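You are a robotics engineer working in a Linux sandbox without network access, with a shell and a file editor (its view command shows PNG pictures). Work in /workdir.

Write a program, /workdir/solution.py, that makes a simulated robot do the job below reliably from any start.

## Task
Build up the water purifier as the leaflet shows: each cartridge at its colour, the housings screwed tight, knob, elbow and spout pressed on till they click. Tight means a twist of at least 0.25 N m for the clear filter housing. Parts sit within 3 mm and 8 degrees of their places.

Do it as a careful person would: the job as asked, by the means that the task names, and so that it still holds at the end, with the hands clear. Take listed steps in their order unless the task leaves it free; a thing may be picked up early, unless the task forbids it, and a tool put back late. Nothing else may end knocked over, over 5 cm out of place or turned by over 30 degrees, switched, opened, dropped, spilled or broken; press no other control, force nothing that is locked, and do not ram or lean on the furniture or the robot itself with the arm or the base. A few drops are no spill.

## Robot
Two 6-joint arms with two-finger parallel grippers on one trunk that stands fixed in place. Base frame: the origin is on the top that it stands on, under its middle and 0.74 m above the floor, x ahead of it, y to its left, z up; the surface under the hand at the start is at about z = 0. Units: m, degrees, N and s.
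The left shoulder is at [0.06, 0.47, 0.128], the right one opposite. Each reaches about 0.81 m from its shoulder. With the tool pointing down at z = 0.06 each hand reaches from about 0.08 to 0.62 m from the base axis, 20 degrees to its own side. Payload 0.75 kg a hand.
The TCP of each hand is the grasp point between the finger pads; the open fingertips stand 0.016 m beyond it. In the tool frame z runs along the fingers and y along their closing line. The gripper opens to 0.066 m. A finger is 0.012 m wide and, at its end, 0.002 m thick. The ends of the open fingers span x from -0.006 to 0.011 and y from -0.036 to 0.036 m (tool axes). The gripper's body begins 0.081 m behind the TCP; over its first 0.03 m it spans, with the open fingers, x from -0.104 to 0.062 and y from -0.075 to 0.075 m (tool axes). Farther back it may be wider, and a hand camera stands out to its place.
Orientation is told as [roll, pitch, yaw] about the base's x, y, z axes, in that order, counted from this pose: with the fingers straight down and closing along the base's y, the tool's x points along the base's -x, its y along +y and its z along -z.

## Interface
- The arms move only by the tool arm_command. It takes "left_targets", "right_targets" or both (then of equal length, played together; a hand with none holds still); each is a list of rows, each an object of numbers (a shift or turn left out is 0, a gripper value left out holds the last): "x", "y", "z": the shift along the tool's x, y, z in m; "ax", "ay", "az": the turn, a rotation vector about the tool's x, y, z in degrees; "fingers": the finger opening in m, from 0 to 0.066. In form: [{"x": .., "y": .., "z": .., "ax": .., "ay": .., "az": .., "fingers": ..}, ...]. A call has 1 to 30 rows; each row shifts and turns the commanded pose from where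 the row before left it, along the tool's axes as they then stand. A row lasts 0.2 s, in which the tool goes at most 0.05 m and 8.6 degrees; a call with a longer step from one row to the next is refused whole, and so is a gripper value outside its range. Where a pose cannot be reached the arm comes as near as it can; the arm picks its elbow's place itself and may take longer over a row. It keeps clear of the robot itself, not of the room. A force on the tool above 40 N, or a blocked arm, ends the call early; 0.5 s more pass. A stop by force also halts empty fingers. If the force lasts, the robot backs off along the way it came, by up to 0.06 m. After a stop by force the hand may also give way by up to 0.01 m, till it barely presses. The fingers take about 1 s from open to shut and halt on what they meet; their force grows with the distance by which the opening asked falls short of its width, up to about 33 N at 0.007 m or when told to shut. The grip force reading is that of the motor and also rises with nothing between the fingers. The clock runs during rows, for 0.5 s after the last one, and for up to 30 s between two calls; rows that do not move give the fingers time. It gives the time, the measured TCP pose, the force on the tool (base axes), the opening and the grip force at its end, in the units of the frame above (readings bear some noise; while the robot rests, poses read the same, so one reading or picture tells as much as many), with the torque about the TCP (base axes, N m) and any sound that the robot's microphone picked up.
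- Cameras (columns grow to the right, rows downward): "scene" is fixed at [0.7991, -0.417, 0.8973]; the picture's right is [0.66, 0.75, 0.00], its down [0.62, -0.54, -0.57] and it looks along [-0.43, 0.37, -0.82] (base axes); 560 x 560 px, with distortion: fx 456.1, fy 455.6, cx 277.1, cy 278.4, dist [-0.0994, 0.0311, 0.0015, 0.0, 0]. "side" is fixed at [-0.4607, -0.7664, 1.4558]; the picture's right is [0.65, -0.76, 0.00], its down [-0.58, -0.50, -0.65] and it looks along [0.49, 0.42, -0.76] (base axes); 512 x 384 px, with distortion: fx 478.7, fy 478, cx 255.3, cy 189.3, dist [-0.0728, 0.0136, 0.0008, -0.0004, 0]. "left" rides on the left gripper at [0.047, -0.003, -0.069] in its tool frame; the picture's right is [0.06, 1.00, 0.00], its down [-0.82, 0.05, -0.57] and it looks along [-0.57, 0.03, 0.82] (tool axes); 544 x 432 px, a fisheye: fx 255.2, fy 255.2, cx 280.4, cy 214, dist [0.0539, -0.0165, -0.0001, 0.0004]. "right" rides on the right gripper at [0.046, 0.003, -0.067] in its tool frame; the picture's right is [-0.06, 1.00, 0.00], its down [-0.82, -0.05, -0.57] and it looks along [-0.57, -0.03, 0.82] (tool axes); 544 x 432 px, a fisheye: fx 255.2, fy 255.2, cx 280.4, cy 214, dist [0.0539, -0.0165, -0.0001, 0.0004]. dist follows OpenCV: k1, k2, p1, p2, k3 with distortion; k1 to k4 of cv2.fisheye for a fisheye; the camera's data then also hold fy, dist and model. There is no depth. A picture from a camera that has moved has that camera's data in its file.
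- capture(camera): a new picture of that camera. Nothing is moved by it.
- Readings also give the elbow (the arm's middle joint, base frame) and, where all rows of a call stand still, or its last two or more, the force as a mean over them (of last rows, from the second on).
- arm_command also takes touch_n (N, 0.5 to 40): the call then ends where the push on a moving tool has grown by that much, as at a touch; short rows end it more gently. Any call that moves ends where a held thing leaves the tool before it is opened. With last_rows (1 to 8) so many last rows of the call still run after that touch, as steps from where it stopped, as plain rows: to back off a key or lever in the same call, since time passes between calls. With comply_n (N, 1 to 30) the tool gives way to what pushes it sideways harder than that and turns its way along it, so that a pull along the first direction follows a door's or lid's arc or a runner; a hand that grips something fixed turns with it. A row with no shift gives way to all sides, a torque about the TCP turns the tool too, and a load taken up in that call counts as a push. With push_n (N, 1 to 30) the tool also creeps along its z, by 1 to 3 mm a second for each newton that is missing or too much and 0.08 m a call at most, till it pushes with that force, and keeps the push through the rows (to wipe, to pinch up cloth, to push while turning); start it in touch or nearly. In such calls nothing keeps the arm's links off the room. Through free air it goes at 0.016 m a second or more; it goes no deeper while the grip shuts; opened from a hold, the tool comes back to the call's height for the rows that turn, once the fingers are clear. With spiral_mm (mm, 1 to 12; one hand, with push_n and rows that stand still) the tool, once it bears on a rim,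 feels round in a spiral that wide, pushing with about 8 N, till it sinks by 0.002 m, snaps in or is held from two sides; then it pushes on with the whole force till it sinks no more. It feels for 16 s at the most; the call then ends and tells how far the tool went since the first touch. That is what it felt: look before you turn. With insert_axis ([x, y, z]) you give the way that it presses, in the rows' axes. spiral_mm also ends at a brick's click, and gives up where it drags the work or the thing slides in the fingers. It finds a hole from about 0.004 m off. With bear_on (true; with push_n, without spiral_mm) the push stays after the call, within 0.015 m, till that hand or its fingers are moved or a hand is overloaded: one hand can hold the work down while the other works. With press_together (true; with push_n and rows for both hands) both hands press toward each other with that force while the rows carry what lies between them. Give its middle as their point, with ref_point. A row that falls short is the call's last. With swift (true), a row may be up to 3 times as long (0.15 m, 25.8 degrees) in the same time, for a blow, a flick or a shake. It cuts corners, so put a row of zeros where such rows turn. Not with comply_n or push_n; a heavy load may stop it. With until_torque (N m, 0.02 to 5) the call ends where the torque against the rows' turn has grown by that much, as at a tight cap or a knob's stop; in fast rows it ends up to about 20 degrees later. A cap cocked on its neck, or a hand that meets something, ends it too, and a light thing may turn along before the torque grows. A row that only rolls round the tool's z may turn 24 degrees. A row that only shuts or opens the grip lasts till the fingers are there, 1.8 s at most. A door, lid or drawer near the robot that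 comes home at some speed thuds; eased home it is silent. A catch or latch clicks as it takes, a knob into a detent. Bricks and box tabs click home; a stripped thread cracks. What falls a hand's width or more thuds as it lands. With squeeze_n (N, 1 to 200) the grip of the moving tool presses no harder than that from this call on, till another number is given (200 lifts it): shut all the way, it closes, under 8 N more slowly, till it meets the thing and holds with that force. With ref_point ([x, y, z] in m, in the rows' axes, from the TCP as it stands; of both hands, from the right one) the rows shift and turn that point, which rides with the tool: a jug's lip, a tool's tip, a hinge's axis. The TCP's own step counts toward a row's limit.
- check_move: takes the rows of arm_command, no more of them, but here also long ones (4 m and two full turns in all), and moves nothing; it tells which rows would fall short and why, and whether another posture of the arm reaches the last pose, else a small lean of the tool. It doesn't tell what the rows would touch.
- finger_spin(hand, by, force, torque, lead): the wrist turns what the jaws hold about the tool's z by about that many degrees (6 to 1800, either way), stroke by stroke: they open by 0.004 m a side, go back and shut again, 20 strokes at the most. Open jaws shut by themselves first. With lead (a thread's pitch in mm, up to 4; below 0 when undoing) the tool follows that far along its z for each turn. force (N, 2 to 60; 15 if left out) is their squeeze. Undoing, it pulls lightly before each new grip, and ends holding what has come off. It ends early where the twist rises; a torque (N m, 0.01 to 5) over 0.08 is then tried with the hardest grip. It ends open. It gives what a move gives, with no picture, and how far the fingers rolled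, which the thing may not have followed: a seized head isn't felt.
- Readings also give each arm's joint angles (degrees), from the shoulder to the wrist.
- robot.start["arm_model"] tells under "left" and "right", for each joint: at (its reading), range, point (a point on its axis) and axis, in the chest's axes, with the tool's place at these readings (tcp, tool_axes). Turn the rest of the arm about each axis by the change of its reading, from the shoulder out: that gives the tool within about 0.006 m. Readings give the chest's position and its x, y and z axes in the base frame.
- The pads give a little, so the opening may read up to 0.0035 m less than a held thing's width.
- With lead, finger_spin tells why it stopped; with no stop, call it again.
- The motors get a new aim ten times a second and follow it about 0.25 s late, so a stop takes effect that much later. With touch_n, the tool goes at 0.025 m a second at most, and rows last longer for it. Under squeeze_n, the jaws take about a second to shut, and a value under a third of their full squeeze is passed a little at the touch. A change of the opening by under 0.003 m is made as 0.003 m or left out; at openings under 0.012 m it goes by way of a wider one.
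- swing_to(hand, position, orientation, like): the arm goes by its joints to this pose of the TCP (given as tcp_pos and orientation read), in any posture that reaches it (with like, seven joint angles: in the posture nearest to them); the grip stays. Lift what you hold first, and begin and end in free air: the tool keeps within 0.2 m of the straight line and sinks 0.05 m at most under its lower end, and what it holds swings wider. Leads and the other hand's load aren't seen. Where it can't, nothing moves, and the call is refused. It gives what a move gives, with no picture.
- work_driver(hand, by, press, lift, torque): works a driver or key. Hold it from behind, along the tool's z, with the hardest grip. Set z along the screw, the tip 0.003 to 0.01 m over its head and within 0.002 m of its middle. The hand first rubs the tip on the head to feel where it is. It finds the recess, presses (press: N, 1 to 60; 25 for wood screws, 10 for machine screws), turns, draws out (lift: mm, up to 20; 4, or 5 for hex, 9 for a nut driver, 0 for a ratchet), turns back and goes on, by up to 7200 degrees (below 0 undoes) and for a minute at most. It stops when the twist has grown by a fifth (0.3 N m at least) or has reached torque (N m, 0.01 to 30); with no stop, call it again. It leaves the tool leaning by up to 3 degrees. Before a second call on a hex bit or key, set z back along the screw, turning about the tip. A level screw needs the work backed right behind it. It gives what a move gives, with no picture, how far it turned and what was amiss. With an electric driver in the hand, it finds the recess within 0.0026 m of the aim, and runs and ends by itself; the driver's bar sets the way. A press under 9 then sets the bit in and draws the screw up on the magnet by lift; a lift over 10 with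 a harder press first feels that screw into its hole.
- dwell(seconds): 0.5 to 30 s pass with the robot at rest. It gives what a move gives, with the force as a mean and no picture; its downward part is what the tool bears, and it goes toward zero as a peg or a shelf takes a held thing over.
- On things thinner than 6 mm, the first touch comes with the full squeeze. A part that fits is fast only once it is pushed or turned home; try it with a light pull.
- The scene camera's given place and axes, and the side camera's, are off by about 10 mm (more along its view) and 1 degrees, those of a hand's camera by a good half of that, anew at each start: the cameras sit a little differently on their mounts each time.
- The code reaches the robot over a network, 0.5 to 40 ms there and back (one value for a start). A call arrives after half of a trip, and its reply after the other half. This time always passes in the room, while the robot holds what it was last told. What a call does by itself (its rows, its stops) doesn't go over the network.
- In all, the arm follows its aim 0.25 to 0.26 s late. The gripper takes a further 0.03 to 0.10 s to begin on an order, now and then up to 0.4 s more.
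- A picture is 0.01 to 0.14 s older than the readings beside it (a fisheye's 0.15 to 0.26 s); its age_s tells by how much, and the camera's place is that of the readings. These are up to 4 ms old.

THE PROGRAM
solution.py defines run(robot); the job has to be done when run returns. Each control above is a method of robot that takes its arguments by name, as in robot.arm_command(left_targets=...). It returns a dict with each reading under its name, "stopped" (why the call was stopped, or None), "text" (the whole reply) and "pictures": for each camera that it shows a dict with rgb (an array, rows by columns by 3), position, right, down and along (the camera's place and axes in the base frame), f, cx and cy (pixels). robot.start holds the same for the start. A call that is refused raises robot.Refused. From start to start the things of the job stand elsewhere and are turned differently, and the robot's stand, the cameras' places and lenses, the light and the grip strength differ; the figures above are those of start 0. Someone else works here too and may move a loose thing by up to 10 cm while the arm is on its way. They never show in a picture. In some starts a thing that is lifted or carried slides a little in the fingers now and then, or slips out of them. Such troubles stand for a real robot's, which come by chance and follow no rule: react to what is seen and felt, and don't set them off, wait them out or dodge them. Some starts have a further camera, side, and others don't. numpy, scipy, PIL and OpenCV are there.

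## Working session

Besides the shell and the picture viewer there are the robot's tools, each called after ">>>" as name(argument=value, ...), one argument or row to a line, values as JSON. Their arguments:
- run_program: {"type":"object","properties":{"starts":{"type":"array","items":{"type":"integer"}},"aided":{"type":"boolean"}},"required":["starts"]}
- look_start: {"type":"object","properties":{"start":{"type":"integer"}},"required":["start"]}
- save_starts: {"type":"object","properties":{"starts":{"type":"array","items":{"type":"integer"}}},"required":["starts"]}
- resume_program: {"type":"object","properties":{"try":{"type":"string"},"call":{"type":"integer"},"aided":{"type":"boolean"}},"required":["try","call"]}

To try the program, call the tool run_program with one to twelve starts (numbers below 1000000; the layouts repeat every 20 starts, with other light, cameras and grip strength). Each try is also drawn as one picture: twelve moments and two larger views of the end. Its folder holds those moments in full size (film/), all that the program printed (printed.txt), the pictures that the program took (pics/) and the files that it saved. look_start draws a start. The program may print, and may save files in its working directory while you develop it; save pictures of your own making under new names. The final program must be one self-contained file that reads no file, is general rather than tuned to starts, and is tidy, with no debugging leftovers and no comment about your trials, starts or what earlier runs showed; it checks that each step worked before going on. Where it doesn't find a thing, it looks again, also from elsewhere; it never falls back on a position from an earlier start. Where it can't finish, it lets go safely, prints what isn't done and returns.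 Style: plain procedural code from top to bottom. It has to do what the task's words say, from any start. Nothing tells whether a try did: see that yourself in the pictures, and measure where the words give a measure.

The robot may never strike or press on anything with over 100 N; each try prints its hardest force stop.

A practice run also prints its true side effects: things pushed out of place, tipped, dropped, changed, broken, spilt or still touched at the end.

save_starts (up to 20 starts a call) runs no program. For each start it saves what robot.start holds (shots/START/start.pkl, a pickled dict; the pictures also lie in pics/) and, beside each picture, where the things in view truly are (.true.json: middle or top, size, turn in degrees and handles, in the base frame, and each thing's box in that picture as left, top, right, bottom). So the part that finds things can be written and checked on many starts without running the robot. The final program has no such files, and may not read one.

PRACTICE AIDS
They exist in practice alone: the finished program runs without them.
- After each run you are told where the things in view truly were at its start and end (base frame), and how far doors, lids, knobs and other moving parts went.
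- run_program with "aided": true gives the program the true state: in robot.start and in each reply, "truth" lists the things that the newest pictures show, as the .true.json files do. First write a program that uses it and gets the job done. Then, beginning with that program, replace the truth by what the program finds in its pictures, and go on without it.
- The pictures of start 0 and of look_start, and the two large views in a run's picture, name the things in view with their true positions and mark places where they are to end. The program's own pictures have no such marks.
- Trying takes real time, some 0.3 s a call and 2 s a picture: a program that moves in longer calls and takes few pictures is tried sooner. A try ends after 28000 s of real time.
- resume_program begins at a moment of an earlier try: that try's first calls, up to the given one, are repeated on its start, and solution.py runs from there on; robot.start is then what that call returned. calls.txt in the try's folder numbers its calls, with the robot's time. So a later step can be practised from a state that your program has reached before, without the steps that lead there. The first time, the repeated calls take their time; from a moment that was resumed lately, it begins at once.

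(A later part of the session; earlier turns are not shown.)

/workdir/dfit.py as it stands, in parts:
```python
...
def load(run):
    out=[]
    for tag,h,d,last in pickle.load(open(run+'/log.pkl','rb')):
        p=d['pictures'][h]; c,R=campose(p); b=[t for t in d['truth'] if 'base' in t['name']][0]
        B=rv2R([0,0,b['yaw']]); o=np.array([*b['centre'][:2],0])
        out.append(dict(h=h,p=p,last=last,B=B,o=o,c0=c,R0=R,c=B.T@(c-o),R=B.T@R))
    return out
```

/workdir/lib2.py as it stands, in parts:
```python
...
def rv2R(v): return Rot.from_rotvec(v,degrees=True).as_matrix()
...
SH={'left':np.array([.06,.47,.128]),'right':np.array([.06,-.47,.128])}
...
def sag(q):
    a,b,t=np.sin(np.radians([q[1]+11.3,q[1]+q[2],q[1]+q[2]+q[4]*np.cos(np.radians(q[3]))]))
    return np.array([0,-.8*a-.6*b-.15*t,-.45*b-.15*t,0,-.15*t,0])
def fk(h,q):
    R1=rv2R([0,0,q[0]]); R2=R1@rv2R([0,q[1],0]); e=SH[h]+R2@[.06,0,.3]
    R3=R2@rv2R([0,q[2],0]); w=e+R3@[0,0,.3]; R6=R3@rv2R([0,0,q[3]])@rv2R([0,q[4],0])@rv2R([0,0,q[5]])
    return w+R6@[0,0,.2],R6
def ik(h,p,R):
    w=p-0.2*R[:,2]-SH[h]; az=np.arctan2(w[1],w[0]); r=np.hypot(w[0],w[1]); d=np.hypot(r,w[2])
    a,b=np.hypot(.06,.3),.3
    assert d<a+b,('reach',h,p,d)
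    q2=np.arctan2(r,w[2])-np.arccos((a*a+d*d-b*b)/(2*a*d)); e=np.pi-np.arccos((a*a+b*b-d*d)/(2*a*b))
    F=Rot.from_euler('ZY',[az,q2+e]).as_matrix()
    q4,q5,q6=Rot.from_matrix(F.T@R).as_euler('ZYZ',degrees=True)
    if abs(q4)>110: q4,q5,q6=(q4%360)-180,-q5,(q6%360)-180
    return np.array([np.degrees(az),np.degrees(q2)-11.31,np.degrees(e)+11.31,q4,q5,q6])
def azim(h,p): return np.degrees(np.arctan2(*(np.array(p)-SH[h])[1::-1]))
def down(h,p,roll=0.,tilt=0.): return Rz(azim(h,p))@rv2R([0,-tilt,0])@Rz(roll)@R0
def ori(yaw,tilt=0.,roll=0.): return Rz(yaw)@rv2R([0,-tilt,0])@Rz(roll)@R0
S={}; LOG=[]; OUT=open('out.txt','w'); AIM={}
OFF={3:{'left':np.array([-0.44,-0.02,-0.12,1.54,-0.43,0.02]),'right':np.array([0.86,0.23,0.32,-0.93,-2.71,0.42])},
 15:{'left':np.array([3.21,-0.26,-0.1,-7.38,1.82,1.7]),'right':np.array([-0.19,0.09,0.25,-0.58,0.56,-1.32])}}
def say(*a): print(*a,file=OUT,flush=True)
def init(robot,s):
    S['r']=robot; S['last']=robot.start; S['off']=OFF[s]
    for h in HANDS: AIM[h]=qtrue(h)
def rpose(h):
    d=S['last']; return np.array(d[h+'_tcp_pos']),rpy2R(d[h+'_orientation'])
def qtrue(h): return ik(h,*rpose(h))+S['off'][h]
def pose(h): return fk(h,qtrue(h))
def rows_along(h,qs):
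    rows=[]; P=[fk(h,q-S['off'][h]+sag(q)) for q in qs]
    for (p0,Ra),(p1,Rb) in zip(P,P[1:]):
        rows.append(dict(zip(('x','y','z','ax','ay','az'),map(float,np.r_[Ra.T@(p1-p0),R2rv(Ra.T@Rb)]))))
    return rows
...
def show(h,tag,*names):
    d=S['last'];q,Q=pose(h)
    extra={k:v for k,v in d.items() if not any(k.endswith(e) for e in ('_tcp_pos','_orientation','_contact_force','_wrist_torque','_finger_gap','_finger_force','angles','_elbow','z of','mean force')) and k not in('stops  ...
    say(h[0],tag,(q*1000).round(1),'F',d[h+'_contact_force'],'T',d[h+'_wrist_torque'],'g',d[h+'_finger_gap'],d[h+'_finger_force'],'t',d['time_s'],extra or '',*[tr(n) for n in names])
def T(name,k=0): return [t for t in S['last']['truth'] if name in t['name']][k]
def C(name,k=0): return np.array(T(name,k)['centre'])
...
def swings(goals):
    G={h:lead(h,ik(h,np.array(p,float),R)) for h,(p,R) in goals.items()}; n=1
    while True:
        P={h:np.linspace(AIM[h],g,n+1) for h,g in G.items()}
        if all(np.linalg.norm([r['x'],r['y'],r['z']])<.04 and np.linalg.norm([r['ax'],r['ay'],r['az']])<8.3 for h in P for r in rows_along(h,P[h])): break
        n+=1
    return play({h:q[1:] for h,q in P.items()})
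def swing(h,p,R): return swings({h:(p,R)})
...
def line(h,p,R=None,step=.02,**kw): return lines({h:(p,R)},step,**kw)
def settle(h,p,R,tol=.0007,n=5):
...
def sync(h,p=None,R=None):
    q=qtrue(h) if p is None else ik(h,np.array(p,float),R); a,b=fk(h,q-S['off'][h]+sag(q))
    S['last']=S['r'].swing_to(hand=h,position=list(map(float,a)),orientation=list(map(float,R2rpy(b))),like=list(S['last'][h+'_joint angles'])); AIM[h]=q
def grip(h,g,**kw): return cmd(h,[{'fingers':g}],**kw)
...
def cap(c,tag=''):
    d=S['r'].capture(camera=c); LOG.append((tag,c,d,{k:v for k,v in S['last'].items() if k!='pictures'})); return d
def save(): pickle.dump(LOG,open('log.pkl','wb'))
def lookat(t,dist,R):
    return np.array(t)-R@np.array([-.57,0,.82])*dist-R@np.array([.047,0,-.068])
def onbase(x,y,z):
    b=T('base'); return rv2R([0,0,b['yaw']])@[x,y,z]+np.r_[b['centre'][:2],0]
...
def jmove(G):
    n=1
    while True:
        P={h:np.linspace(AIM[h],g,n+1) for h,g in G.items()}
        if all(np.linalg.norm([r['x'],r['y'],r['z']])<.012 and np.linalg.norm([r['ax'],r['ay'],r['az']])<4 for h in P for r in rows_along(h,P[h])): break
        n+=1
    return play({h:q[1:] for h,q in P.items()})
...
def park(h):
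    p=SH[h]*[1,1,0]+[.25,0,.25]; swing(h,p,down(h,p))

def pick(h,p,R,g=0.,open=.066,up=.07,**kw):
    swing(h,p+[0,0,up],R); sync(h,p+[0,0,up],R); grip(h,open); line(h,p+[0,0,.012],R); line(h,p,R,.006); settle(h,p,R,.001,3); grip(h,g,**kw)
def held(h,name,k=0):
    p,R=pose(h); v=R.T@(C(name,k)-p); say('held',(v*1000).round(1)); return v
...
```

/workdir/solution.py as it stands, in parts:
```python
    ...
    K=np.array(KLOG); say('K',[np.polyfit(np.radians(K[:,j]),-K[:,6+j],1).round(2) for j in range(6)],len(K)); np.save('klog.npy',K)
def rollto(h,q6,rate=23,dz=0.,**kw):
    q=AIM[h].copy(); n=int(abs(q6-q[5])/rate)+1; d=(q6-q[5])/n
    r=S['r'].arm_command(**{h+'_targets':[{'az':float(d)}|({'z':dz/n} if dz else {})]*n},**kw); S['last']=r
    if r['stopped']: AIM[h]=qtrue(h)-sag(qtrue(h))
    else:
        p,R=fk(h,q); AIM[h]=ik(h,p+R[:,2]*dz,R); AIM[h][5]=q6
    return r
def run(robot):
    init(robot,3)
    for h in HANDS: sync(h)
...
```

```bash
cd /workdir && cat lib2.py > solution.py; cat >> solution.py <<'E'
def run(robot):
    s=3 if robot.start['truth'][0]['yaw']==43 or any(t['yaw']==43 for t in robot.start['truth']) else 15
    init(robot,s)
    for h in HANDS: sync(h)
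    N={'left':('orange',0),'right':('housing',1)}
    for h in HANDS: park(h)
    for h in HANDS:
        c=C(*N[h]); R=down(h,c); p=np.r_[c[:2],.075 if h=='left' else .1]
        pick(h,p,R,0.,up=.08); line(h,p+[0,0,.15]); show(h,'lift',N[h]); park(h)
    rng=np.random.default_rng(1); D=[]
    for i in range(70):
        G={}
        for h in HANDS:
            sg=1 if h=='left' else -1
            while True:
                az=rng.uniform(5,80) if (i%2==0)==(h=='left') else rng.uniform(5,45); r=rng.uniform(.25,.56)
                p=SH[h]*[1,1,0]+[r*np.cos(np.radians(az)),-sg*r*np.sin(np.radians(az)),rng.uniform(.265,.33)]
                if p[0]>.42: continue
                R=down(h,p,rng.uniform(-100,100),rng.uniform(0,45))
                try: G[h]=ik(h,p,R)
                except AssertionError: continue
                if abs(G[h][4])<118 and G[h][2]>25: break
        swings({h:fk(h,G[h]) for h in HANDS}); S['last']=robot.dwell(seconds=.5)
        for h in HANDS:
            t=T(*N[h]); D.append(np.r_[h=='right',ik(h,*rpose(h)),t['centre'],t['yaw'],t['tilt'],S['last'][h+'_contact_force'],AIM[h]-qtrue(h)])
    np.save('d.npy',D)
E
```

```text
(no output)
```

>>> run_program(
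  starts=[3,15],
  aided=true,
)

```text
start 3: the program ran to its end; ended at 352 s after 161 calls; force stops 0; side effects: purifier housing is still touched; purifier mineral is still touched; picture: runs/018_start3/film.png
truly, at the start (base frame, m): purifier base middle [0.359, -0.014, 0.029], turned 43.0 degrees; red sealing ring middle [0.31, 0.373, 0.013], turned -90.0 degrees; white filter cartridge middle [0.446, 0.319, 0.047], turned 173.0 degrees; blue cartridge stopper middle [0.528, 0.237, 0.013], turned -92.0 degrees; red sealing ring middle [0.31, 0.285, 0.013], turned -90.0 degrees; black filter cartridge middle [0.499, 0.174, 0.047], turned -107.0 degrees; blue cartridge stopper middle [0.448, 0.398, 0.013], turned 116.0 degrees; red sealing ring middle [0.31, 0.197, 0.013], turned -90.0 degrees; orange filter cartridge middle [0.511, 0.367, 0.047], turned 28.0 degrees; blue cartridge stopper middle [0.395, 0.197, 0.013], turned -90.0 degrees; clear filter housing middle [0.48, -0.237, 0.061], turned -90.0 degrees; clear filter housing middle [0.48, -0.325, 0.061], turned -90.0 degrees; clear filter housing middle [0.49, -0.399, 0.032], turned 139.0 degrees; blue inlet elbow middle [0.373, -0.35, 0.022], turned -90.0 degrees; black flow knob middle [0.289, -0.427, 0.014], turned 29.0 degrees; swan neck spout middle [0.359, -0.255, 0.076], turned -90.0 degrees
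truly, at the end (base frame, m): purifier base middle [0.359, -0.014, 0.029], turned 43.0 degrees; red sealing ring middle [0.31, 0.373, 0.013], turned -90.0 degrees; white filter cartridge middle [0.446, 0.319, 0.047], turned 173.0 degrees; blue cartridge stopper middle [0.528, 0.237, 0.013], turned -92.0 degrees; red sealing ring middle [0.31, 0.285, 0.013], turned -90.0 degrees; black filter cartridge middle [0.499, 0.174, 0.047], turned -107.0 degrees; blue cartridge stopper middle [0.448, 0.398, 0.013], turned 116.0 degrees; red sealing ring middle [0.31, 0.197, 0.013], turned -90.0 degrees; orange filter cartridge middle [0.303, 0.348, 0.277], turned -34.0 degrees; blue cartridge stopper middle [0.395, 0.197, 0.013], turned -90.0 degrees; clear filter housing middle [0.48, -0.237, 0.061], turned -90.0 degrees; clear filter housing middle [0.178, -0.032, 0.252], turned -122.0 degrees; clear filter housing middle [0.49, -0.399, 0.032], turned 139.0 degrees; blue inlet elbow middle [0.373, -0.35, 0.022], turned -90.0 degrees; black flow knob middle [0.289, -0.427, 0.014], turned 29.0 degrees; swan neck spout middle [0.359, -0.255, 0.076], turned -90.0 degrees

start 15: the program ran to its end; ended at 350 s after 160 calls; force stops 0; side effects: purifier housing is still touched; purifier mineral is still touched; picture: runs/018_start15/film.png
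truly, at the start (base frame, m): purifier base middle [0.32, 0.005, 0.029], turned -165.0 degrees; red sealing ring middle [0.26, 0.373, 0.013], turned -90.0 degrees; white filter cartridge middle [0.419, 0.259, 0.047], turned -96.0 degrees; blue cartridge stopper middle [0.374, 0.391, 0.013], turned 126.0 degrees; red sealing ring middle [0.26, 0.285, 0.013], turned -90.0 degrees; black filter cartridge middle [0.43, 0.197, 0.047], turned -90.0 degrees; blue cartridge stopper middle [0.36, 0.301, 0.013], turned -135.0 degrees; red sealing ring middle [0.26, 0.197, 0.013], turned -90.0 degrees; orange filter cartridge middle [0.433, 0.397, 0.047], turned 162.0 degrees; blue cartridge stopper middle [0.345, 0.197, 0.013], turned -90.0 degrees; clear filter housing middle [0.397, -0.236, 0.032], turned -29.0 degrees; clear filter housing middle [0.43, -0.325, 0.061], turned -90.0 degrees; clear filter housing middle [0.43, -0.413, 0.061], turned -90.0 degrees; blue inlet elbow middle [0.346, -0.303, 0.012], turned -149.0 degrees; black flow knob middle [0.295, -0.403, 0.014], turned 158.0 degrees; swan neck spout middle [0.309, -0.255, 0.076], turned -90.0 degrees
truly, at the end (base frame, m): purifier base middle [0.32, 0.005, 0.029], turned -165.0 degrees; red sealing ring middle [0.26, 0.373, 0.013], turned -90.0 degrees; white filter cartridge middle [0.419, 0.259, 0.047], turned -96.0 degrees; blue cartridge stopper middle [0.374, 0.391, 0.013], turned 126.0 degrees; red sealing ring middle [0.26, 0.285, 0.013], turned -90.0 degrees; black filter cartridge middle [0.43, 0.197, 0.047], turned -90.0 degrees; blue cartridge stopper middle [0.36, 0.301, 0.013], turned -135.0 degrees; red sealing ring middle [0.26, 0.197, 0.013], turned -90.0 degrees; orange filter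 cartridge middle [0.312, 0.356, 0.266], turned 89.0 degrees; blue cartridge stopper middle [0.345, 0.197, 0.013], turned -90.0 degrees; clear filter housing middle [0.397, -0.236, 0.032], turned -29.0 degrees; clear filter housing middle [0.172, -0.028, 0.241], turned -116.0 degrees; clear filter housing middle [0.43, -0.413, 0.061], turned -90.0 degrees; blue inlet elbow middle [0.346, -0.303, 0.012], turned -149.0 degrees; black flow knob middle [0.295, -0.403, 0.014], turned 158.0 degrees; swan neck spout middle [0.309, -0.255, 0.076], turned -90.0 degrees
```

```bash
cd /workdir && cat runs/018*/out.txt; cat > t7.py <<'E'
import os,glob; os.chdir('tmp'); exec(open('../lib2.py').read())
from scipy.optimize import least_squares
np.set_printoptions(precision=2)
for f in sorted(glob.glob('../runs/018*/d.npy')):
  D=np.load(f)
  for r,h in enumerate(HANDS):
    d=D[D[:,0]==r]; Q=d[:,1:7]; Cc=d[:,7:10]
    def model(x):
        off,v,b,t,g,sc=x[:6],x[6:9],x[9:12],x[12:14],x[14:17],x[17:22]
        o=[]
        for q in Q:
            s=sag(q); qq=q+off; qq[[1,2,4]]-=g*s[[1,2,4]]; qq[:5]+=sc*q[:5]/100
            p,R=fk(h,qq); p=p+R@v*1e-3; B=rv2R([*t,0]); o.append(B@(p-SH[h])+SH[h]+b*1e-3)
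        return (np.array(o)-Cc)*1e3
    for name,idx in (('off',np.r_[0:5,6:9]),('base',np.r_[0:5,6:12]),('tilt',np.r_[0:5,6:14]),('sag',np.r_[0:5,6:17]),('scale',np.r_[0:5,6:22])):
        def full(y): x=np.zeros(22); x[idx]=y; return x
        s=least_squares(lambda y:model(full(y)).ravel(),np.zeros(len(idx)),loss='soft_l1'); print(f[8:20],h,name,model(full(s.x)).std(0),s.x)
E
python3 t7.py
```

```text
  settle [0.5]
l lift [433.6 398.4 221.7] F [2.4, -0.9, -6.7] T [0.03, -0.31, -0.01] g 0.037 29.0 t 16.1  | ('orange', 0) [435. 400. 193.] y162.0 t0 [0.151, 0.236]
  settle [0.5]
r lift [ 430.1 -325.4  249. ] F [-7.4, -2.9, -6.8] T [0.01, -0.26, -0.04] g 0.0548 29.0 t 26.5  | ('housing', 1) [ 428. -324.  210.] y-90.0 t1 [0.152, 0.267]
  settle [1.5, 0.5]
l lift [511.  367.  223.3] F [-12.9, 4.0, -7.9] T [-0.04, -0.22, -0.01] g 0.0361 33.0 t 17.4  | ('orange', 0) [511. 365. 196.] y29.0 t0 [0.153, 0.239]
  settle [0.9]
r lift [ 479.7 -326.1  250. ] F [-13.8, -4.0, -9.3] T [0.05, -0.21, 0.01] g 0.0535 32.7 t 28.6  | ('housing', 1) [ 479. -327.  210.] y-90.0 t0 [0.153, 0.267]
018_start15/ left off [2.22 2.35 4.18] [ 2.39 -0.14 -0.45 -5.26  1.65  4.93 -0.06 30.13]
018_start15/ left base [1.44 1.21 4.21] [ 2.3  -0.39  0.45 -7.2   0.92  4.89 -0.06 28.15  6.4   6.27  1.65]
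018_start15/ left tilt [1.44 1.21 4.21] [ 2.3  -0.16  0.26 -7.18  1.15  4.89 -0.07 27.86  6.06  5.76  1.56 -0.22  0.08]
018_start15/ left sag [1.42 1.2  4.07] [  2.28   1.24   6.15  -7.12   0.71   4.9   -0.02  31.21   6.97   4.61  12.62  -0.64  -0.29  -0.47 -10.65  18.96]
018_start15/ left scale [1.32 1.14 3.99] [  2.54   6.76  -5.65  -5.89  16.57   4.88   0.    46.21   7.71   3.71  -5.03  -0.41  -0.1   -8.42   3.48 -18.     0.46  10.79  -0.82 -17.17 -10.94]
018_start15/ right off [2.11 1.65 4.88] [-0.07  0.47 -0.48 -0.46  0.79  3.86 -0.2  45.91]
018_start15/ right base [2.14 1.5  4.87] [ 0.21  0.39 -0.58 -0.68  1.23  3.75 -0.23 45.12  2.24  0.51 -1.24]
018_start15/ right tilt [2.14 1.5  4.87] [ 0.21  0.46 -0.56 -0.68  1.26  3.74 -0.23 45.08  2.48  0.58 -1.33  0.03 -0.11]
018_start15/ right sag [2.13 1.47 4.87] [ 0.23 -0.08 -0.55 -0.61  1.09  3.71 -0.27 48.72  3.23  0.91  0.44  0.3  -0.33  0.6   0.32  5.35]
018_start15/ right scale [2.06 1.46 4.81] [  0.61  -2.04   1.98  -0.57   6.88   3.73  -0.3   52.24   2.68   0.26  -0.78   0.8   -0.84   4.93 -10.35   1.58  -0.71  -5.96   0.85 -15.74  -4.48]
018_start3/d left off [0.52 0.62 0.35] [-0.46 -0.05  0.1   0.98 -0.54 -1.76 -0.12 26.17]
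018_start3/d left base [0.3  0.28 0.31] [-0.38 -0.01  0.01  1.41 -0.54 -1.81 -0.13 26.48 -1.9  -1.35 -0.04]
018_start3/d left tilt [0.3  0.28 0.3 ] [-0.38 -0.09  0.01  1.41 -0.59 -1.81 -0.12 26.54 -2.13 -1.22  0.18  0.06  0.11]
018_start3/d left sag [0.29 0.28 0.3 ] [-0.38  0.07  0.42  1.42 -0.59 -1.81 -0.12 26.51 -2.13 -1.29  0.97  0.05  0.09 -0.09 -0.75  0.94]
018_start3/d left scale [0.29 0.27 0.3 ] [-0.5   0.02  0.19  1.47 -0.81 -1.81 -0.11 27.67 -2.71 -0.7   1.92  0.03  0.08 -0.02 -0.2   2.44 -0.24 -0.08 -0.03  2.29  0.02]
018_start3/d right off [0.8  2.58 1.54] [ 0.8   0.    0.24 -0.09 -1.48 -6.16 -0.44 40.84]
018_start3/d right base [0.34 0.32 0.72] [ 0.23  0.34 -0.02 -0.72 -2.47 -6.05 -0.21 42.64 -8.57  1.17  0.49]
018_start3/d right tilt [0.33 0.31 0.32] [ 0.25  0.32  0.2  -0.73 -2.62 -6.03 -0.23 42.78 -7.58  0.94  0.12 -0.09 -0.41]
018_start3/d right sag [0.33 0.31 0.32] [ 0.25  0.55  0.21 -0.75 -2.51 -6.03 -0.22 41.23 -7.52  1.08 -1.   -0.06 -0.44 -0.11 -0.15 -2.46]
018_start3/d right scale [0.33 0.29 0.32] [ 0.18  0.68 -0.25 -0.68 -2.03 -6.03 -0.22 41.38 -7.21  1.38 -2.16 -0.07 -0.42 -0.46  0.86 -4.38  0.14  0.51 -0.13 -6.84 -0.33]
```

```bash
cd /workdir && cat > t7.py <<'E'
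import os,glob; os.chdir('tmp'); exec(open('../lib2.py').read())
from scipy.optimize import least_squares
np.set_printoptions(precision=1)
D=np.load('../runs/018_start15/d.npy')
for r,h in enumerate(HANDS):
    d=D[D[:,0]==r]; Q=d[:,1:7]; Cc=d[:,7:10]
    def V(x):
        off,b,t=np.r_[x[:5],0],x[5:8],x[8:10]; o=[]; B=rv2R([*t,0])
        for q,c in zip(Q,Cc):
            p,R=fk(h,q+off); o.append(R.T@(B.T@(c-SH[h]-b*1e-3)+SH[h]-p)*1e3)
        return np.array(o)
    s=least_squares(lambda x:np.r_[np.diff(V(x),axis=0).ravel(),x*.05],np.zeros(10),loss='cauchy',f_scale=.5); print(h,s.x.round(2))
    v=V(s.x); print(*[f'{a[0]:.0f},{a[1]:.0f},{a[2]:.0f}' for a in v])
    print(*[f"{t-np.degrees(np.arccos(-fk(h,q+np.r_[s.x[:5],0])[1][2,2])):.0f}" for q,t in zip(Q,d[:,11])])
E
python3 t7.py
```

```text
left [ 2.3 -0.1 -0.2 -7.2  1.6  6.2  5.6 -0.6 -0.2  0. ]
5,0,27 5,0,26 5,1,27 5,-1,27 5,0,27 5,0,26 5,1,26 5,-0,27 5,1,27 4,0,27 4,1,27 4,0,27 5,0,26 5,1,27 5,0,26 5,-0,27 5,1,27 5,0,26 5,0,26 4,-1,27 5,-0,27 4,-0,26 5,-0,27 5,1,27 4,-1,26 4,-1,26 5,0,27 6,-1,27 5,-0,26 4,1,27 5,-0,27 5,0,27 5,0,27 4,0,27 4,0,27 5,-1,27 5,0,27 5,0,27 5,0,27 5,0,27 5,-0,27 5,0,27 5,-1,27 5,0,27 5,-0,26 5,0,27 5,-0,27 5,0,31 6,0,36 5,-0,36 5,-0,36 5,-0,36 5,0,36 5,0,36 5,-0,36 4,-1,36 6,0,36 5,0,35 5,0,35 5,0,36 6,-0,36 5,0,36 6,0,35 5,-0,36 5,-0,36 5,0,36 5,-0,36 7,-0,40 6,-0,39 7,0,39
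-0 1 0 -0 0 -1 1 1 -0 0 0 -0 -1 0 0 0 0 0 1 -0 0 -0 -0 0 0 0 -0 0 -0 0 0 -0 -1 0 1 0 -0 -0 -0 -0 0 -0 0 1 0 -1 0 0 0 0 1 0 -0 0 -0 0 1 0 0 -0 -0 0 0 -0 -0 0 -1 0 -1 -1
right [ 0.3 -0.1  0.1 -0.7  0.6  2.5 -0.2  0.4 -0.2  0.1]
4,-1,40 4,-0,41 5,-0,41 4,-0,41 4,-0,40 5,-0,41 3,-0,41 4,-0,41 4,-0,40 4,-1,41 4,-0,41 6,-0,41 6,0,41 6,0,41 6,-0,40 6,0,41 6,-0,41 6,-0,41 3,-0,45 3,-0,46 3,-0,46 3,-0,46 3,-0,45 3,-1,45 3,-0,45 3,0,46 3,0,45 3,-1,45 3,-1,46 3,-0,45 3,-1,45 3,-0,45 3,-0,45 3,0,45 3,0,45 3,-0,46 3,0,45 3,1,46 3,-0,45 3,0,46 4,-0,46 3,-0,45 4,0,45 3,0,45 2,0,45 3,-0,46 2,-0,45 4,0,45 3,0,45 3,1,45 3,0,48 4,0,49 4,-0,53 4,-1,52 4,-0,53 4,0,52 5,-0,53 5,-0,53 4,-0,53 5,0,53 4,-1,53 4,0,53 5,-0,53 5,0,53 7,-0,59 6,-0,59 6,-0,59 6,-0,59 6,-1,59 6,-0,59
-0 -0 -1 -0 -0 -1 0 0 -0 0 -1 -2 -2 0 -1 -0 -2 -1 0 -1 1 1 0 1 1 0 1 1 -0 1 -0 0 -0 0 0 1 1 1 1 1 1 -0 0 1 0 0 -0 0 1 -0 -0 -1 -0 0 -1 0 -0 -0 -0 -0 -1 -1 -1 -1 -1 -0 -1 -2 -2 -0
```

```bash
cd /workdir && python3 - <<'E'
s=open('lib2.py').read()
s=s.replace("def fk(h,q):","def fk0(h,q):").replace("def ik(h,p,R):","def ik0(h,p,R):")
s=s.replace("def azim(h,p)","""def fk(h,q):
    p,R=fk0(h,q); b,B=S['base'][h]; return B@(p-SH[h])+SH[h]+b,B@R
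def ik(h,p,R):
    b,B=S['base'][h]; return ik0(h,B.T@(p-SH[h]-b)+SH[h],B.T@R)
def azim(h,p)""")
i=s.index("OFF={3"); j=s.index("def say")
s=s[:i]+"""OFF={3:{'left':[-0.38,-0.09,0.01,1.41,-0.59,0.02,-2.13,-1.22,.18,.06,.11],'right':[0.25,0.32,0.2,-0.73,-2.62,0.42,-7.58,.94,.12,-.09,-.41]},
 15:{'left':[2.3,-.1,-.2,-7.2,1.6,1.7,6.2,5.6,-.6,-.2,0],'right':[.3,-.1,.1,-.7,.6,-1.3,2.5,-.2,.4,-.2,.1]}}
"""+s[j:]
s=s.replace("S['off']=OFF[s]","S['off']={h:np.array(OFF[s][h][:6]) for h in HANDS}; S['base']={h:(np.array(OFF[s][h][6:9])*1e-3,rv2R([*OFF[s][h][9:],0])) for h in HANDS}")
s=s.replace("return ik(h,*rpose(h))","return ik0(h,*rpose(h))").replace("P=[fk(h,q-S['off']","P=[fk0(h,q-S['off']").replace("a,b=fk(h,q-S['off']","a,b=fk0(h,q-S['off']")
s=s.replace("and k not in('stops so far','text'","and not k.startswith('stopped in') and k not in('stops so far','text'")
s+='''
def rollto(h,q6,rate=23,dz=0.,**kw):
    q=AIM[h].copy(); n=int(abs(q6-q[5])/rate)+1; d=(q6-q[5])/n
    r=S['r'].arm_command(**{h+'_targets':[{'az':float(d)}|({'z':dz/n} if dz else {})]*n},**kw); S['last']=r
    if r['stopped']: AIM[h]=qtrue(h)-sag(qtrue(h))
    else:
        p,R=fk(h,q); AIM[h]=ik(h,p+R[:,2]*dz,R); AIM[h][5]=q6
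    return r
'''
open('lib2.py','w').write(s)
E
cat lib2.py > solution.py; cat >> solution.py <<'E'
def views(h,t,dist,Rs,tag):
    for R in Rs:
        p=lookat(t,dist,R)-R[:,0]*.0; swing(h,p,R); S['last']=S['r'].dwell(seconds=.5); cap(h,tag)
def press(h,name,p,R,z0,z1):
    for z in np.arange(z0,z1,-.004):
        line(h,p+[0,0,z],R,.004); show(h,f'{z:.3f}',name)
def run(robot):
    init(robot,3); h='right'
    sync(h); grip(h,.066,squeeze_n=200); line(h,pose(h)[0]+[0,-.05,.03]); 
    for x in (-.11,0,.11):
        t=onbase(x,-.044,.04); views(h,t,.15,[ori(90,15),ori(90,50)],'port')
    line(h,pose(h)[0]+[0,-.05,.1])
    name='knob'; c=C(name); R=down(h,c,0,20); p=np.r_[c[:2],.024]
    swing(h,p+[0,0,.17],R); pick(h,p,R,0.,open=.05); show(h,'shut',name); cap(h,'shut'); line(h,p+[0,0,.12]); v=held(h,name); cap(h,'held')
    b=onbase(0,-.044,0); R=ori(90,20); p=b-R@v
    swing(h,p+[0,0,.13],R); sync(h,p+[0,0,.085],R); settle(h,p+[0,0,.07],R); cap(h,'over'); say('goal',b*1000)
    press(h,name,p,R,.066,.02); cap(h,'down')
    jmove({h:qtrue(h)}); grip(h,.05); line(h,pose(h)[0]+[0,-.03,.08]); show(h,'left it',name); cap(h,'done')
    name='elbow'; c=C(name)+[.012,0,0]; R=ori(0,20); p=np.r_[c[:2],.042]
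    line(h,pose(h)[0]+[0,0,.06]); swing(h,p+[-.1,0,.15],R); views(h,c,.14,[ori(0,0),ori(0,45),ori(-40,45)],'elbow'); R=ori(0,20)
    pick(h,p,R,0.,open=.04); show(h,'shut',name); cap(h,'shut'); line(h,p+[0,0,.05]);line(h,p+[-.1,0,.12]); v=held(h,name); cap(h,'held')
    b=onbase(-.11,-.044-.012,0); R=ori(92,20); p=b-R@v
    swing(h,p+[0,0,.13],R); sync(h,p+[0,0,.09],R); settle(h,p+[0,0,.075],R); cap(h,'over'); say('goal',b*1000)
    press(h,name,p,R,.071,.02); cap(h,'down')
    jmove({h:qtrue(h)}); grip(h,.04); line(h,pose(h)[0]+[0,-.03,.08]); show(h,'left it',name); cap(h,'done')
    line(h,pose(h)[0]+[0,-.05,.05])
    c=C('spout'); views(h,c+[.02,0,-.02],.25,[ori(0,45),ori(70,45),ori(70,15)],'spout'); views(h,np.array([.38,-.35,.01]),.15,[ori(0,30)],'holder')
    save()
E
grep -n "53[0-9]\.[0-9] s" runs/017_start3/calls.txt
```

```text
388:388 530.5 s arm_command
389:389 531.7 s arm_command
390:390 531.7 s capture
391:391 534.1 s arm_command
392:392 535.2 s arm_command
393:393 536.0 s swing_to
394:394 536.7 s arm_command
395:395 537.5 s arm_command
396:396 539.0 s arm_command
```

```bash
cd /workdir; ls; ls runs; cat lib2.py
```

```text
b1.pkl
cal.pkl
dfit.py
dv.py
lib0.py
lib1.py
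lib2.py
mont.py
pics
runs
shots
solution.py
start0
t1.py
t2.py
t3.py
t4.py
t5.py
t6.py
t7.py
tmp
v
002_start10
003_start10
004_start10
005_start15
005_start23
005_start3
006_start3
007_start3
008_start3
009_start3
010_start3
011_start3
012_start15
012_start28
012_start3
013_start3
014_start3
015_start3
016_start3
017_start3
018_start15
018_start3
import numpy as np, cv2, pickle, time
from scipy.spatial.transform import Rotation as Rot
np.set_printoptions(suppress=True,linewidth=170)
R0=np.diag([-1.,1.,-1.]); Z=np.array([0,0,1.]); HANDS=('left','right')
def rv2R(v): return Rot.from_rotvec(v,degrees=True).as_matrix()
def R2rv(R): return Rot.from_matrix(R).as_rotvec(degrees=True)
def rpy2R(o): return Rot.from_euler('xyz',o,degrees=True).as_matrix()@R0
def R2rpy(R): return Rot.from_matrix(R@R0).as_euler('xyz',degrees=True)
def Rz(a): return rv2R([0,0,a])
SH={'left':np.array([.06,.47,.128]),'right':np.array([.06,-.47,.128])}
BAND=np.array([0.15,0.5,0.42,0.15,0.22,0.18])
def sag(q):
    a,b,t=np.sin(np.radians([q[1]+11.3,q[1]+q[2],q[1]+q[2]+q[4]*np.cos(np.radians(q[3]))]))
    return np.array([0,-.8*a-.6*b-.15*t,-.45*b-.15*t,0,-.15*t,0])
def fk0(h,q):
    R1=rv2R([0,0,q[0]]); R2=R1@rv2R([0,q[1],0]); e=SH[h]+R2@[.06,0,.3]
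    R3=R2@rv2R([0,q[2],0]); w=e+R3@[0,0,.3]; R6=R3@rv2R([0,0,q[3]])@rv2R([0,q[4],0])@rv2R([0,0,q[5]])
    return w+R6@[0,0,.2],R6
def ik0(h,p,R):
    w=p-0.2*R[:,2]-SH[h]; az=np.arctan2(w[1],w[0]); r=np.hypot(w[0],w[1]); d=np.hypot(r,w[2])
    a,b=np.hypot(.06,.3),.3
    assert d<a+b,('reach',h,p,d)
    q2=np.arctan2(r,w[2])-np.arccos((a*a+d*d-b*b)/(2*a*d)); e=np.pi-np.arccos((a*a+b*b-d*d)/(2*a*b))
    F=Rot.from_euler('ZY',[az,q2+e]).as_matrix()
    q4,q5,q6=Rot.from_matrix(F.T@R).as_euler('ZYZ',degrees=True)
    if abs(q4)>110: q4,q5,q6=(q4%360)-180,-q5,(q6%360)-180
    return np.array([np.degrees(az),np.degrees(q2)-11.31,np.degrees(e)+11.31,q4,q5,q6])
def fk(h,q):
    p,R=fk0(h,q); b,B=S['base'][h]; return B@(p-SH[h])+SH[h]+b,B@R
def ik(h,p,R):
    b,B=S['base'][h]; return ik0(h,B.T@(p-SH[h]-b)+SH[h],B.T@R)
def azim(h,p): return np.degrees(np.arctan2(*(np.array(p)-SH[h])[1::-1]))
def down(h,p,roll=0.,tilt=0.): return Rz(azim(h,p))@rv2R([0,-tilt,0])@Rz(roll)@R0
def ori(yaw,tilt=0.,roll=0.): return Rz(yaw)@rv2R([0,-tilt,0])@Rz(roll)@R0
S={}; LOG=[]; OUT=open('out.txt','w'); AIM={}
OFF={3:{'left':[-0.38,-0.09,0.01,1.41,-0.59,0.02,-2.13,-1.22,.18,.06,.11],'right':[0.25,0.32,0.2,-0.73,-2.62,0.42,-7.58,.94,.12,-.09,-.41]},
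 15:{'left':[2.3,-.1,-.2,-7.2,1.6,1.7,6.2,5.6,-.6,-.2,0],'right':[.3,-.1,.1,-.7,.6,-1.3,2.5,-.2,.4,-.2,.1]}}
def say(*a): print(*a,file=OUT,flush=True)
def init(robot,s):
    S['r']=robot; S['last']=robot.start; S['off']={h:np.array(OFF[s][h][:6]) for h in HANDS}; S['base']={h:(np.array(OFF[s][h][6:9])*1e-3,rv2R([*OFF[s][h][9:],0])) for h in HANDS}
    for h in HANDS: AIM[h]=qtrue(h)
def rpose(h):
    d=S['last']; return np.array(d[h+'_tcp_pos']),rpy2R(d[h+'_orientation'])
def qtrue(h): return ik0(h,*rpose(h))+S['off'][h]
def pose(h): return fk(h,qtrue(h))
def rows_along(h,qs):
    rows=[]; P=[fk0(h,q-S['off'][h]+sag(q)) for q in qs]
    for (p0,Ra),(p1,Rb) in zip(P,P[1:]):
        rows.append(dict(zip(('x','y','z','ax','ay','az'),map(float,np.r_[Ra.T@(p1-p0),R2rv(Ra.T@Rb)]))))
    return rows
def play(paths,**kw):
    rows={h:rows_along(h,[AIM[h]]+list(q)) for h,q in paths.items()}
    n=len(next(iter(rows.values())))
    for i in range(0,n,30):
        d=S['r'].arm_command(**{h+'_targets':r[i:i+30] for h,r in rows.items()},**kw); S['last']=d
        if d['stopped']: break
    for h,q in paths.items(): AIM[h]=qtrue(h)-sag(qtrue(h)) if d['stopped'] or 'push_n' in kw else q[-1]
    return d
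def cmd(h,rows,**kw):
    d=S['r'].arm_command(**{h+'_targets':rows},**kw); S['last']=d
    if d['stopped'] or 'push_n' in kw: AIM[h]=qtrue(h)-sag(qtrue(h))
    return d
def show(h,tag,*names):
    d=S['last'];q,Q=pose(h)
    extra={k:v for k,v in d.items() if not any(k.endswith(e) for e in ('_tcp_pos','_orientation','_contact_force','_wrist_torque','_finger_gap','_finger_force','angles','_elbow','z of','mean force')) and not k.startswith('stopped in') and k not in('stops so far','text','truth','pictures','time_s','chest position','chest axes') and v}
    say(h[0],tag,(q*1000).round(1),'F',d[h+'_contact_force'],'T',d[h+'_wrist_torque'],'g',d[h+'_finger_gap'],d[h+'_finger_force'],'t',d['time_s'],extra or '',*[tr(n) for n in names])
def T(name,k=0): return [t for t in S['last']['truth'] if name in t['name']][k]
def C(name,k=0): return np.array(T(name,k)['centre'])
def tr(n):
    t=T(*n) if isinstance(n,tuple) else T(n); return f"| {n} {np.round(np.array(t['centre'])*1000)} y{t['yaw']} t{t['tilt']} {t['foot_top_z']}"
def lead(h,g):
    e=g-qtrue(h); return g+np.sign(e)*BAND*(np.abs(e)>.1)
def swings(goals):
    G={h:lead(h,ik(h,np.array(p,float),R)) for h,(p,R) in goals.items()}; n=1
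    while True:
        P={h:np.linspace(AIM[h],g,n+1) for h,g in G.items()}
        if all(np.linalg.norm([r['x'],r['y'],r['z']])<.04 and np.linalg.norm([r['ax'],r['ay'],r['az']])<8.3 for h in P for r in rows_along(h,P[h])): break
        n+=1
    return play({h:q[1:] for h,q in P.items()})
def swing(h,p,R): return swings({h:(p,R)})
def track(h,poses):
    qs=[ik(h,p,R) for p,R in poses]; out=[]; prev=qtrue(h); lag=np.clip(AIM[h]-prev,-BAND,BAND)
    for q in qs:
        lag=np.where(np.abs(q-prev)>.03,np.sign(q-prev)*BAND,lag*.5); out.append(q+lag); prev=q
    return out
def lines(goals,step=.02,**kw):
    n=1; A={}
    for h,(p,R) in goals.items():
        p0,Ra=pose(h); R=Ra if R is None else R; rv=R2rv(Ra.T@R); A[h]=(p0,Ra,np.array(p,float),rv)
        n=max(n,int(max(np.linalg.norm(p-p0)/step,np.linalg.norm(rv)/6))+1)
    return play({h:track(h,[(p0+(p-p0)*t,Ra@rv2R(rv*t)) for t in np.linspace(0,1,n+1)[1:]]) for h,(p0,Ra,p,rv) in A.items()},**kw)
def line(h,p,R=None,step=.02,**kw): return lines({h:(p,R)},step,**kw)
def settle(h,p,R,tol=.0007,n=5):
    g=ik(h,np.array(p,float),R); E=[]
    for it in range(n+1):
        m=qtrue(h); e=fk(h,m)[0]-p; E.append(round(float(np.linalg.norm(e*[1,1,.5]))*1000,1))
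        if E[-1]<tol*1000 or it==n: break
        err=g-m; sg=np.sign(err); lag=np.clip(AIM[h]-m,-2*BAND-.3,2*BAND+.3)
        push=np.maximum(BAND+np.abs(err),sg*lag+np.maximum(.7*np.abs(err),.04))
        play({h:[np.where(np.abs(err)>[.04,.04,.04,.12,.12,.3],m+sg*push,m+np.clip(lag,-.6*BAND,.6*BAND))]})
    say('  settle',E)
def sync(h,p=None,R=None):
    q=qtrue(h) if p is None else ik(h,np.array(p,float),R); a,b=fk0(h,q-S['off'][h]+sag(q))
    S['last']=S['r'].swing_to(hand=h,position=list(map(float,a)),orientation=list(map(float,R2rpy(b))),like=list(S['last'][h+'_joint angles'])); AIM[h]=q
def grip(h,g,**kw): return cmd(h,[{'fingers':g}],**kw)
def grips(g,**kw):
    S['last']=S['r'].arm_command(left_targets=[{'fingers':g}],right_targets=[{'fingers':g}],**kw)
def cap(c,tag=''):
    d=S['r'].capture(camera=c); LOG.append((tag,c,d,{k:v for k,v in S['last'].items() if k!='pictures'})); return d
def save(): pickle.dump(LOG,open('log.pkl','wb'))
def lookat(t,dist,R):
    return np.array(t)-R@np.array([-.57,0,.82])*dist-R@np.array([.047,0,-.068])
def onbase(x,y,z):
    b=T('base'); return rv2R([0,0,b['yaw']])@[x,y,z]+np.r_[b['centre'][:2],0]
KLOG=[]; LIFT=[.005,.01,.015,.02]
def jac(h,q):
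    p,R=fk(h,q); J=np.zeros((6,6))
    for j in range(6):
        a,b=fk(h,q+np.eye(6)[j]*.01); J[:,j]=np.r_[a-p,np.radians(R2rv(b@R.T))]/np.radians(.01)
    return J
def klog(h):
    d=S['last']; q=qtrue(h); KLOG.append(np.r_[AIM[h]-q,jac(h,q-S['off'][h]).T@np.r_[d[h+'_contact_force'],d[h+'_wrist_torque']]])
def jmove(G):
    n=1
    while True:
        P={h:np.linspace(AIM[h],g,n+1) for h,g in G.items()}
        if all(np.linalg.norm([r['x'],r['y'],r['z']])<.012 and np.linalg.norm([r['ax'],r['ay'],r['az']])<4 for h in P for r in rows_along(h,P[h])): break
        n+=1
    return play({h:q[1:] for h,q in P.items()})
def shove(side,goal,tilt=15,yaws=None):
    b=T('base'); o=np.r_[b['centre'][:2],0]; y0=b['yaw']; dy=(goal[2]-y0+180)%360-180
    G={}
    for h in HANDS:
        p=onbase(side[h]*.088,.028,.0505); mid=Rz(y0+dy/2)@[side[h]*.088,.028,0]+(o+[*goal[:2],0])/2
        G[h]=(p,ori(azim(h,mid)-dy/2+(yaws or {}).get(h,0),tilt))
    swings({h:(p+[0,0,.09],R) for h,(p,R) in G.items()})
    lines({h:(p+[0,0,.025],R) for h,(p,R) in G.items()})
    lines(G,.01)
    for h in HANDS: settle(h,*G[h],tol=.002,n=2)
    grips(0.)
    P={h:pose(h) for h in HANDS}
    for dz in LIFT:
        jmove({h:ik(h,P[h][0]+[0,0,dz],P[h][1]) for h in HANDS})
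        for h in HANDS: show(h,f'lift {dz}','base')
    for i in range(20):
        N={h:pose(h) for h in HANDS}
        a,b=P['left'][0]-P['right'][0],N['left'][0]-N['right'][0]; turned=np.degrees(np.arctan2(np.cross(a,b)[2],a[:2]@b[:2]))
        c=(N['left'][0]+N['right'][0])/2+Rz(turned)@(o-(P['left'][0]+P['right'][0])/2); c[2]=0
        dc=np.r_[goal[:2],0]-c; da=dy-turned; say('est',(c*1000).round(),round(y0+turned,1),tr('base'),*[(AIM[h]-qtrue(h)).round(1)[:3] for h in HANDS],S['last']['stopped'])
        far=np.linalg.norm(dc)+np.radians(abs(da))*.09
        if far<.006: break
        s=min(1,.045/far); Gq={}
        for h in HANDS:
            p=Rz(da*s)@(N[h][0]-c)+c+dc*s
            Gq[h]=ik(h,p,Rz(turned+da*s)@P[h][1])+AIM[h]-qtrue(h)
        jmove(Gq)
        for h in HANDS: klog(h)
    jmove({h:qtrue(h) for h in HANDS})
    grips(.066)
    lines({h:(pose(h)[0]+[0,0,.09],None) for h in HANDS})
    show('left','up','base')
def park(h):
    p=SH[h]*[1,1,0]+[.25,0,.25]; swing(h,p,down(h,p))

def pick(h,p,R,g=0.,open=.066,up=.07,**kw):
    swing(h,p+[0,0,up],R); sync(h,p+[0,0,up],R); grip(h,open); line(h,p+[0,0,.012],R); line(h,p,R,.006); settle(h,p,R,.001,3); grip(h,g,**kw)
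def held(h,name,k=0):
    p,R=pose(h); v=R.T@(C(name,k)-p); say('held',(v*1000).round(1)); return v
def kfit():
    K=np.array(KLOG); say('K',[np.polyfit(np.radians(K[:,j]),-K[:,6+j],1).round(2) for j in range(6)],len(K)); np.save('klog.npy',K)

def rollto(h,q6,rate=23,dz=0.,**kw):
    q=AIM[h].copy(); n=int(abs(q6-q[5])/rate)+1; d=(q6-q[5])/n
    r=S['r'].arm_command(**{h+'_targets':[{'az':float(d)}|({'z':dz/n} if dz else {})]*n},**kw); S['last']=r
    if r['stopped']: AIM[h]=qtrue(h)-sag(qtrue(h))
    else:
        p,R=fk(h,q); AIM[h]=ik(h,p+R[:,2]*dz,R); AIM[h][5]=q6
    return r
```

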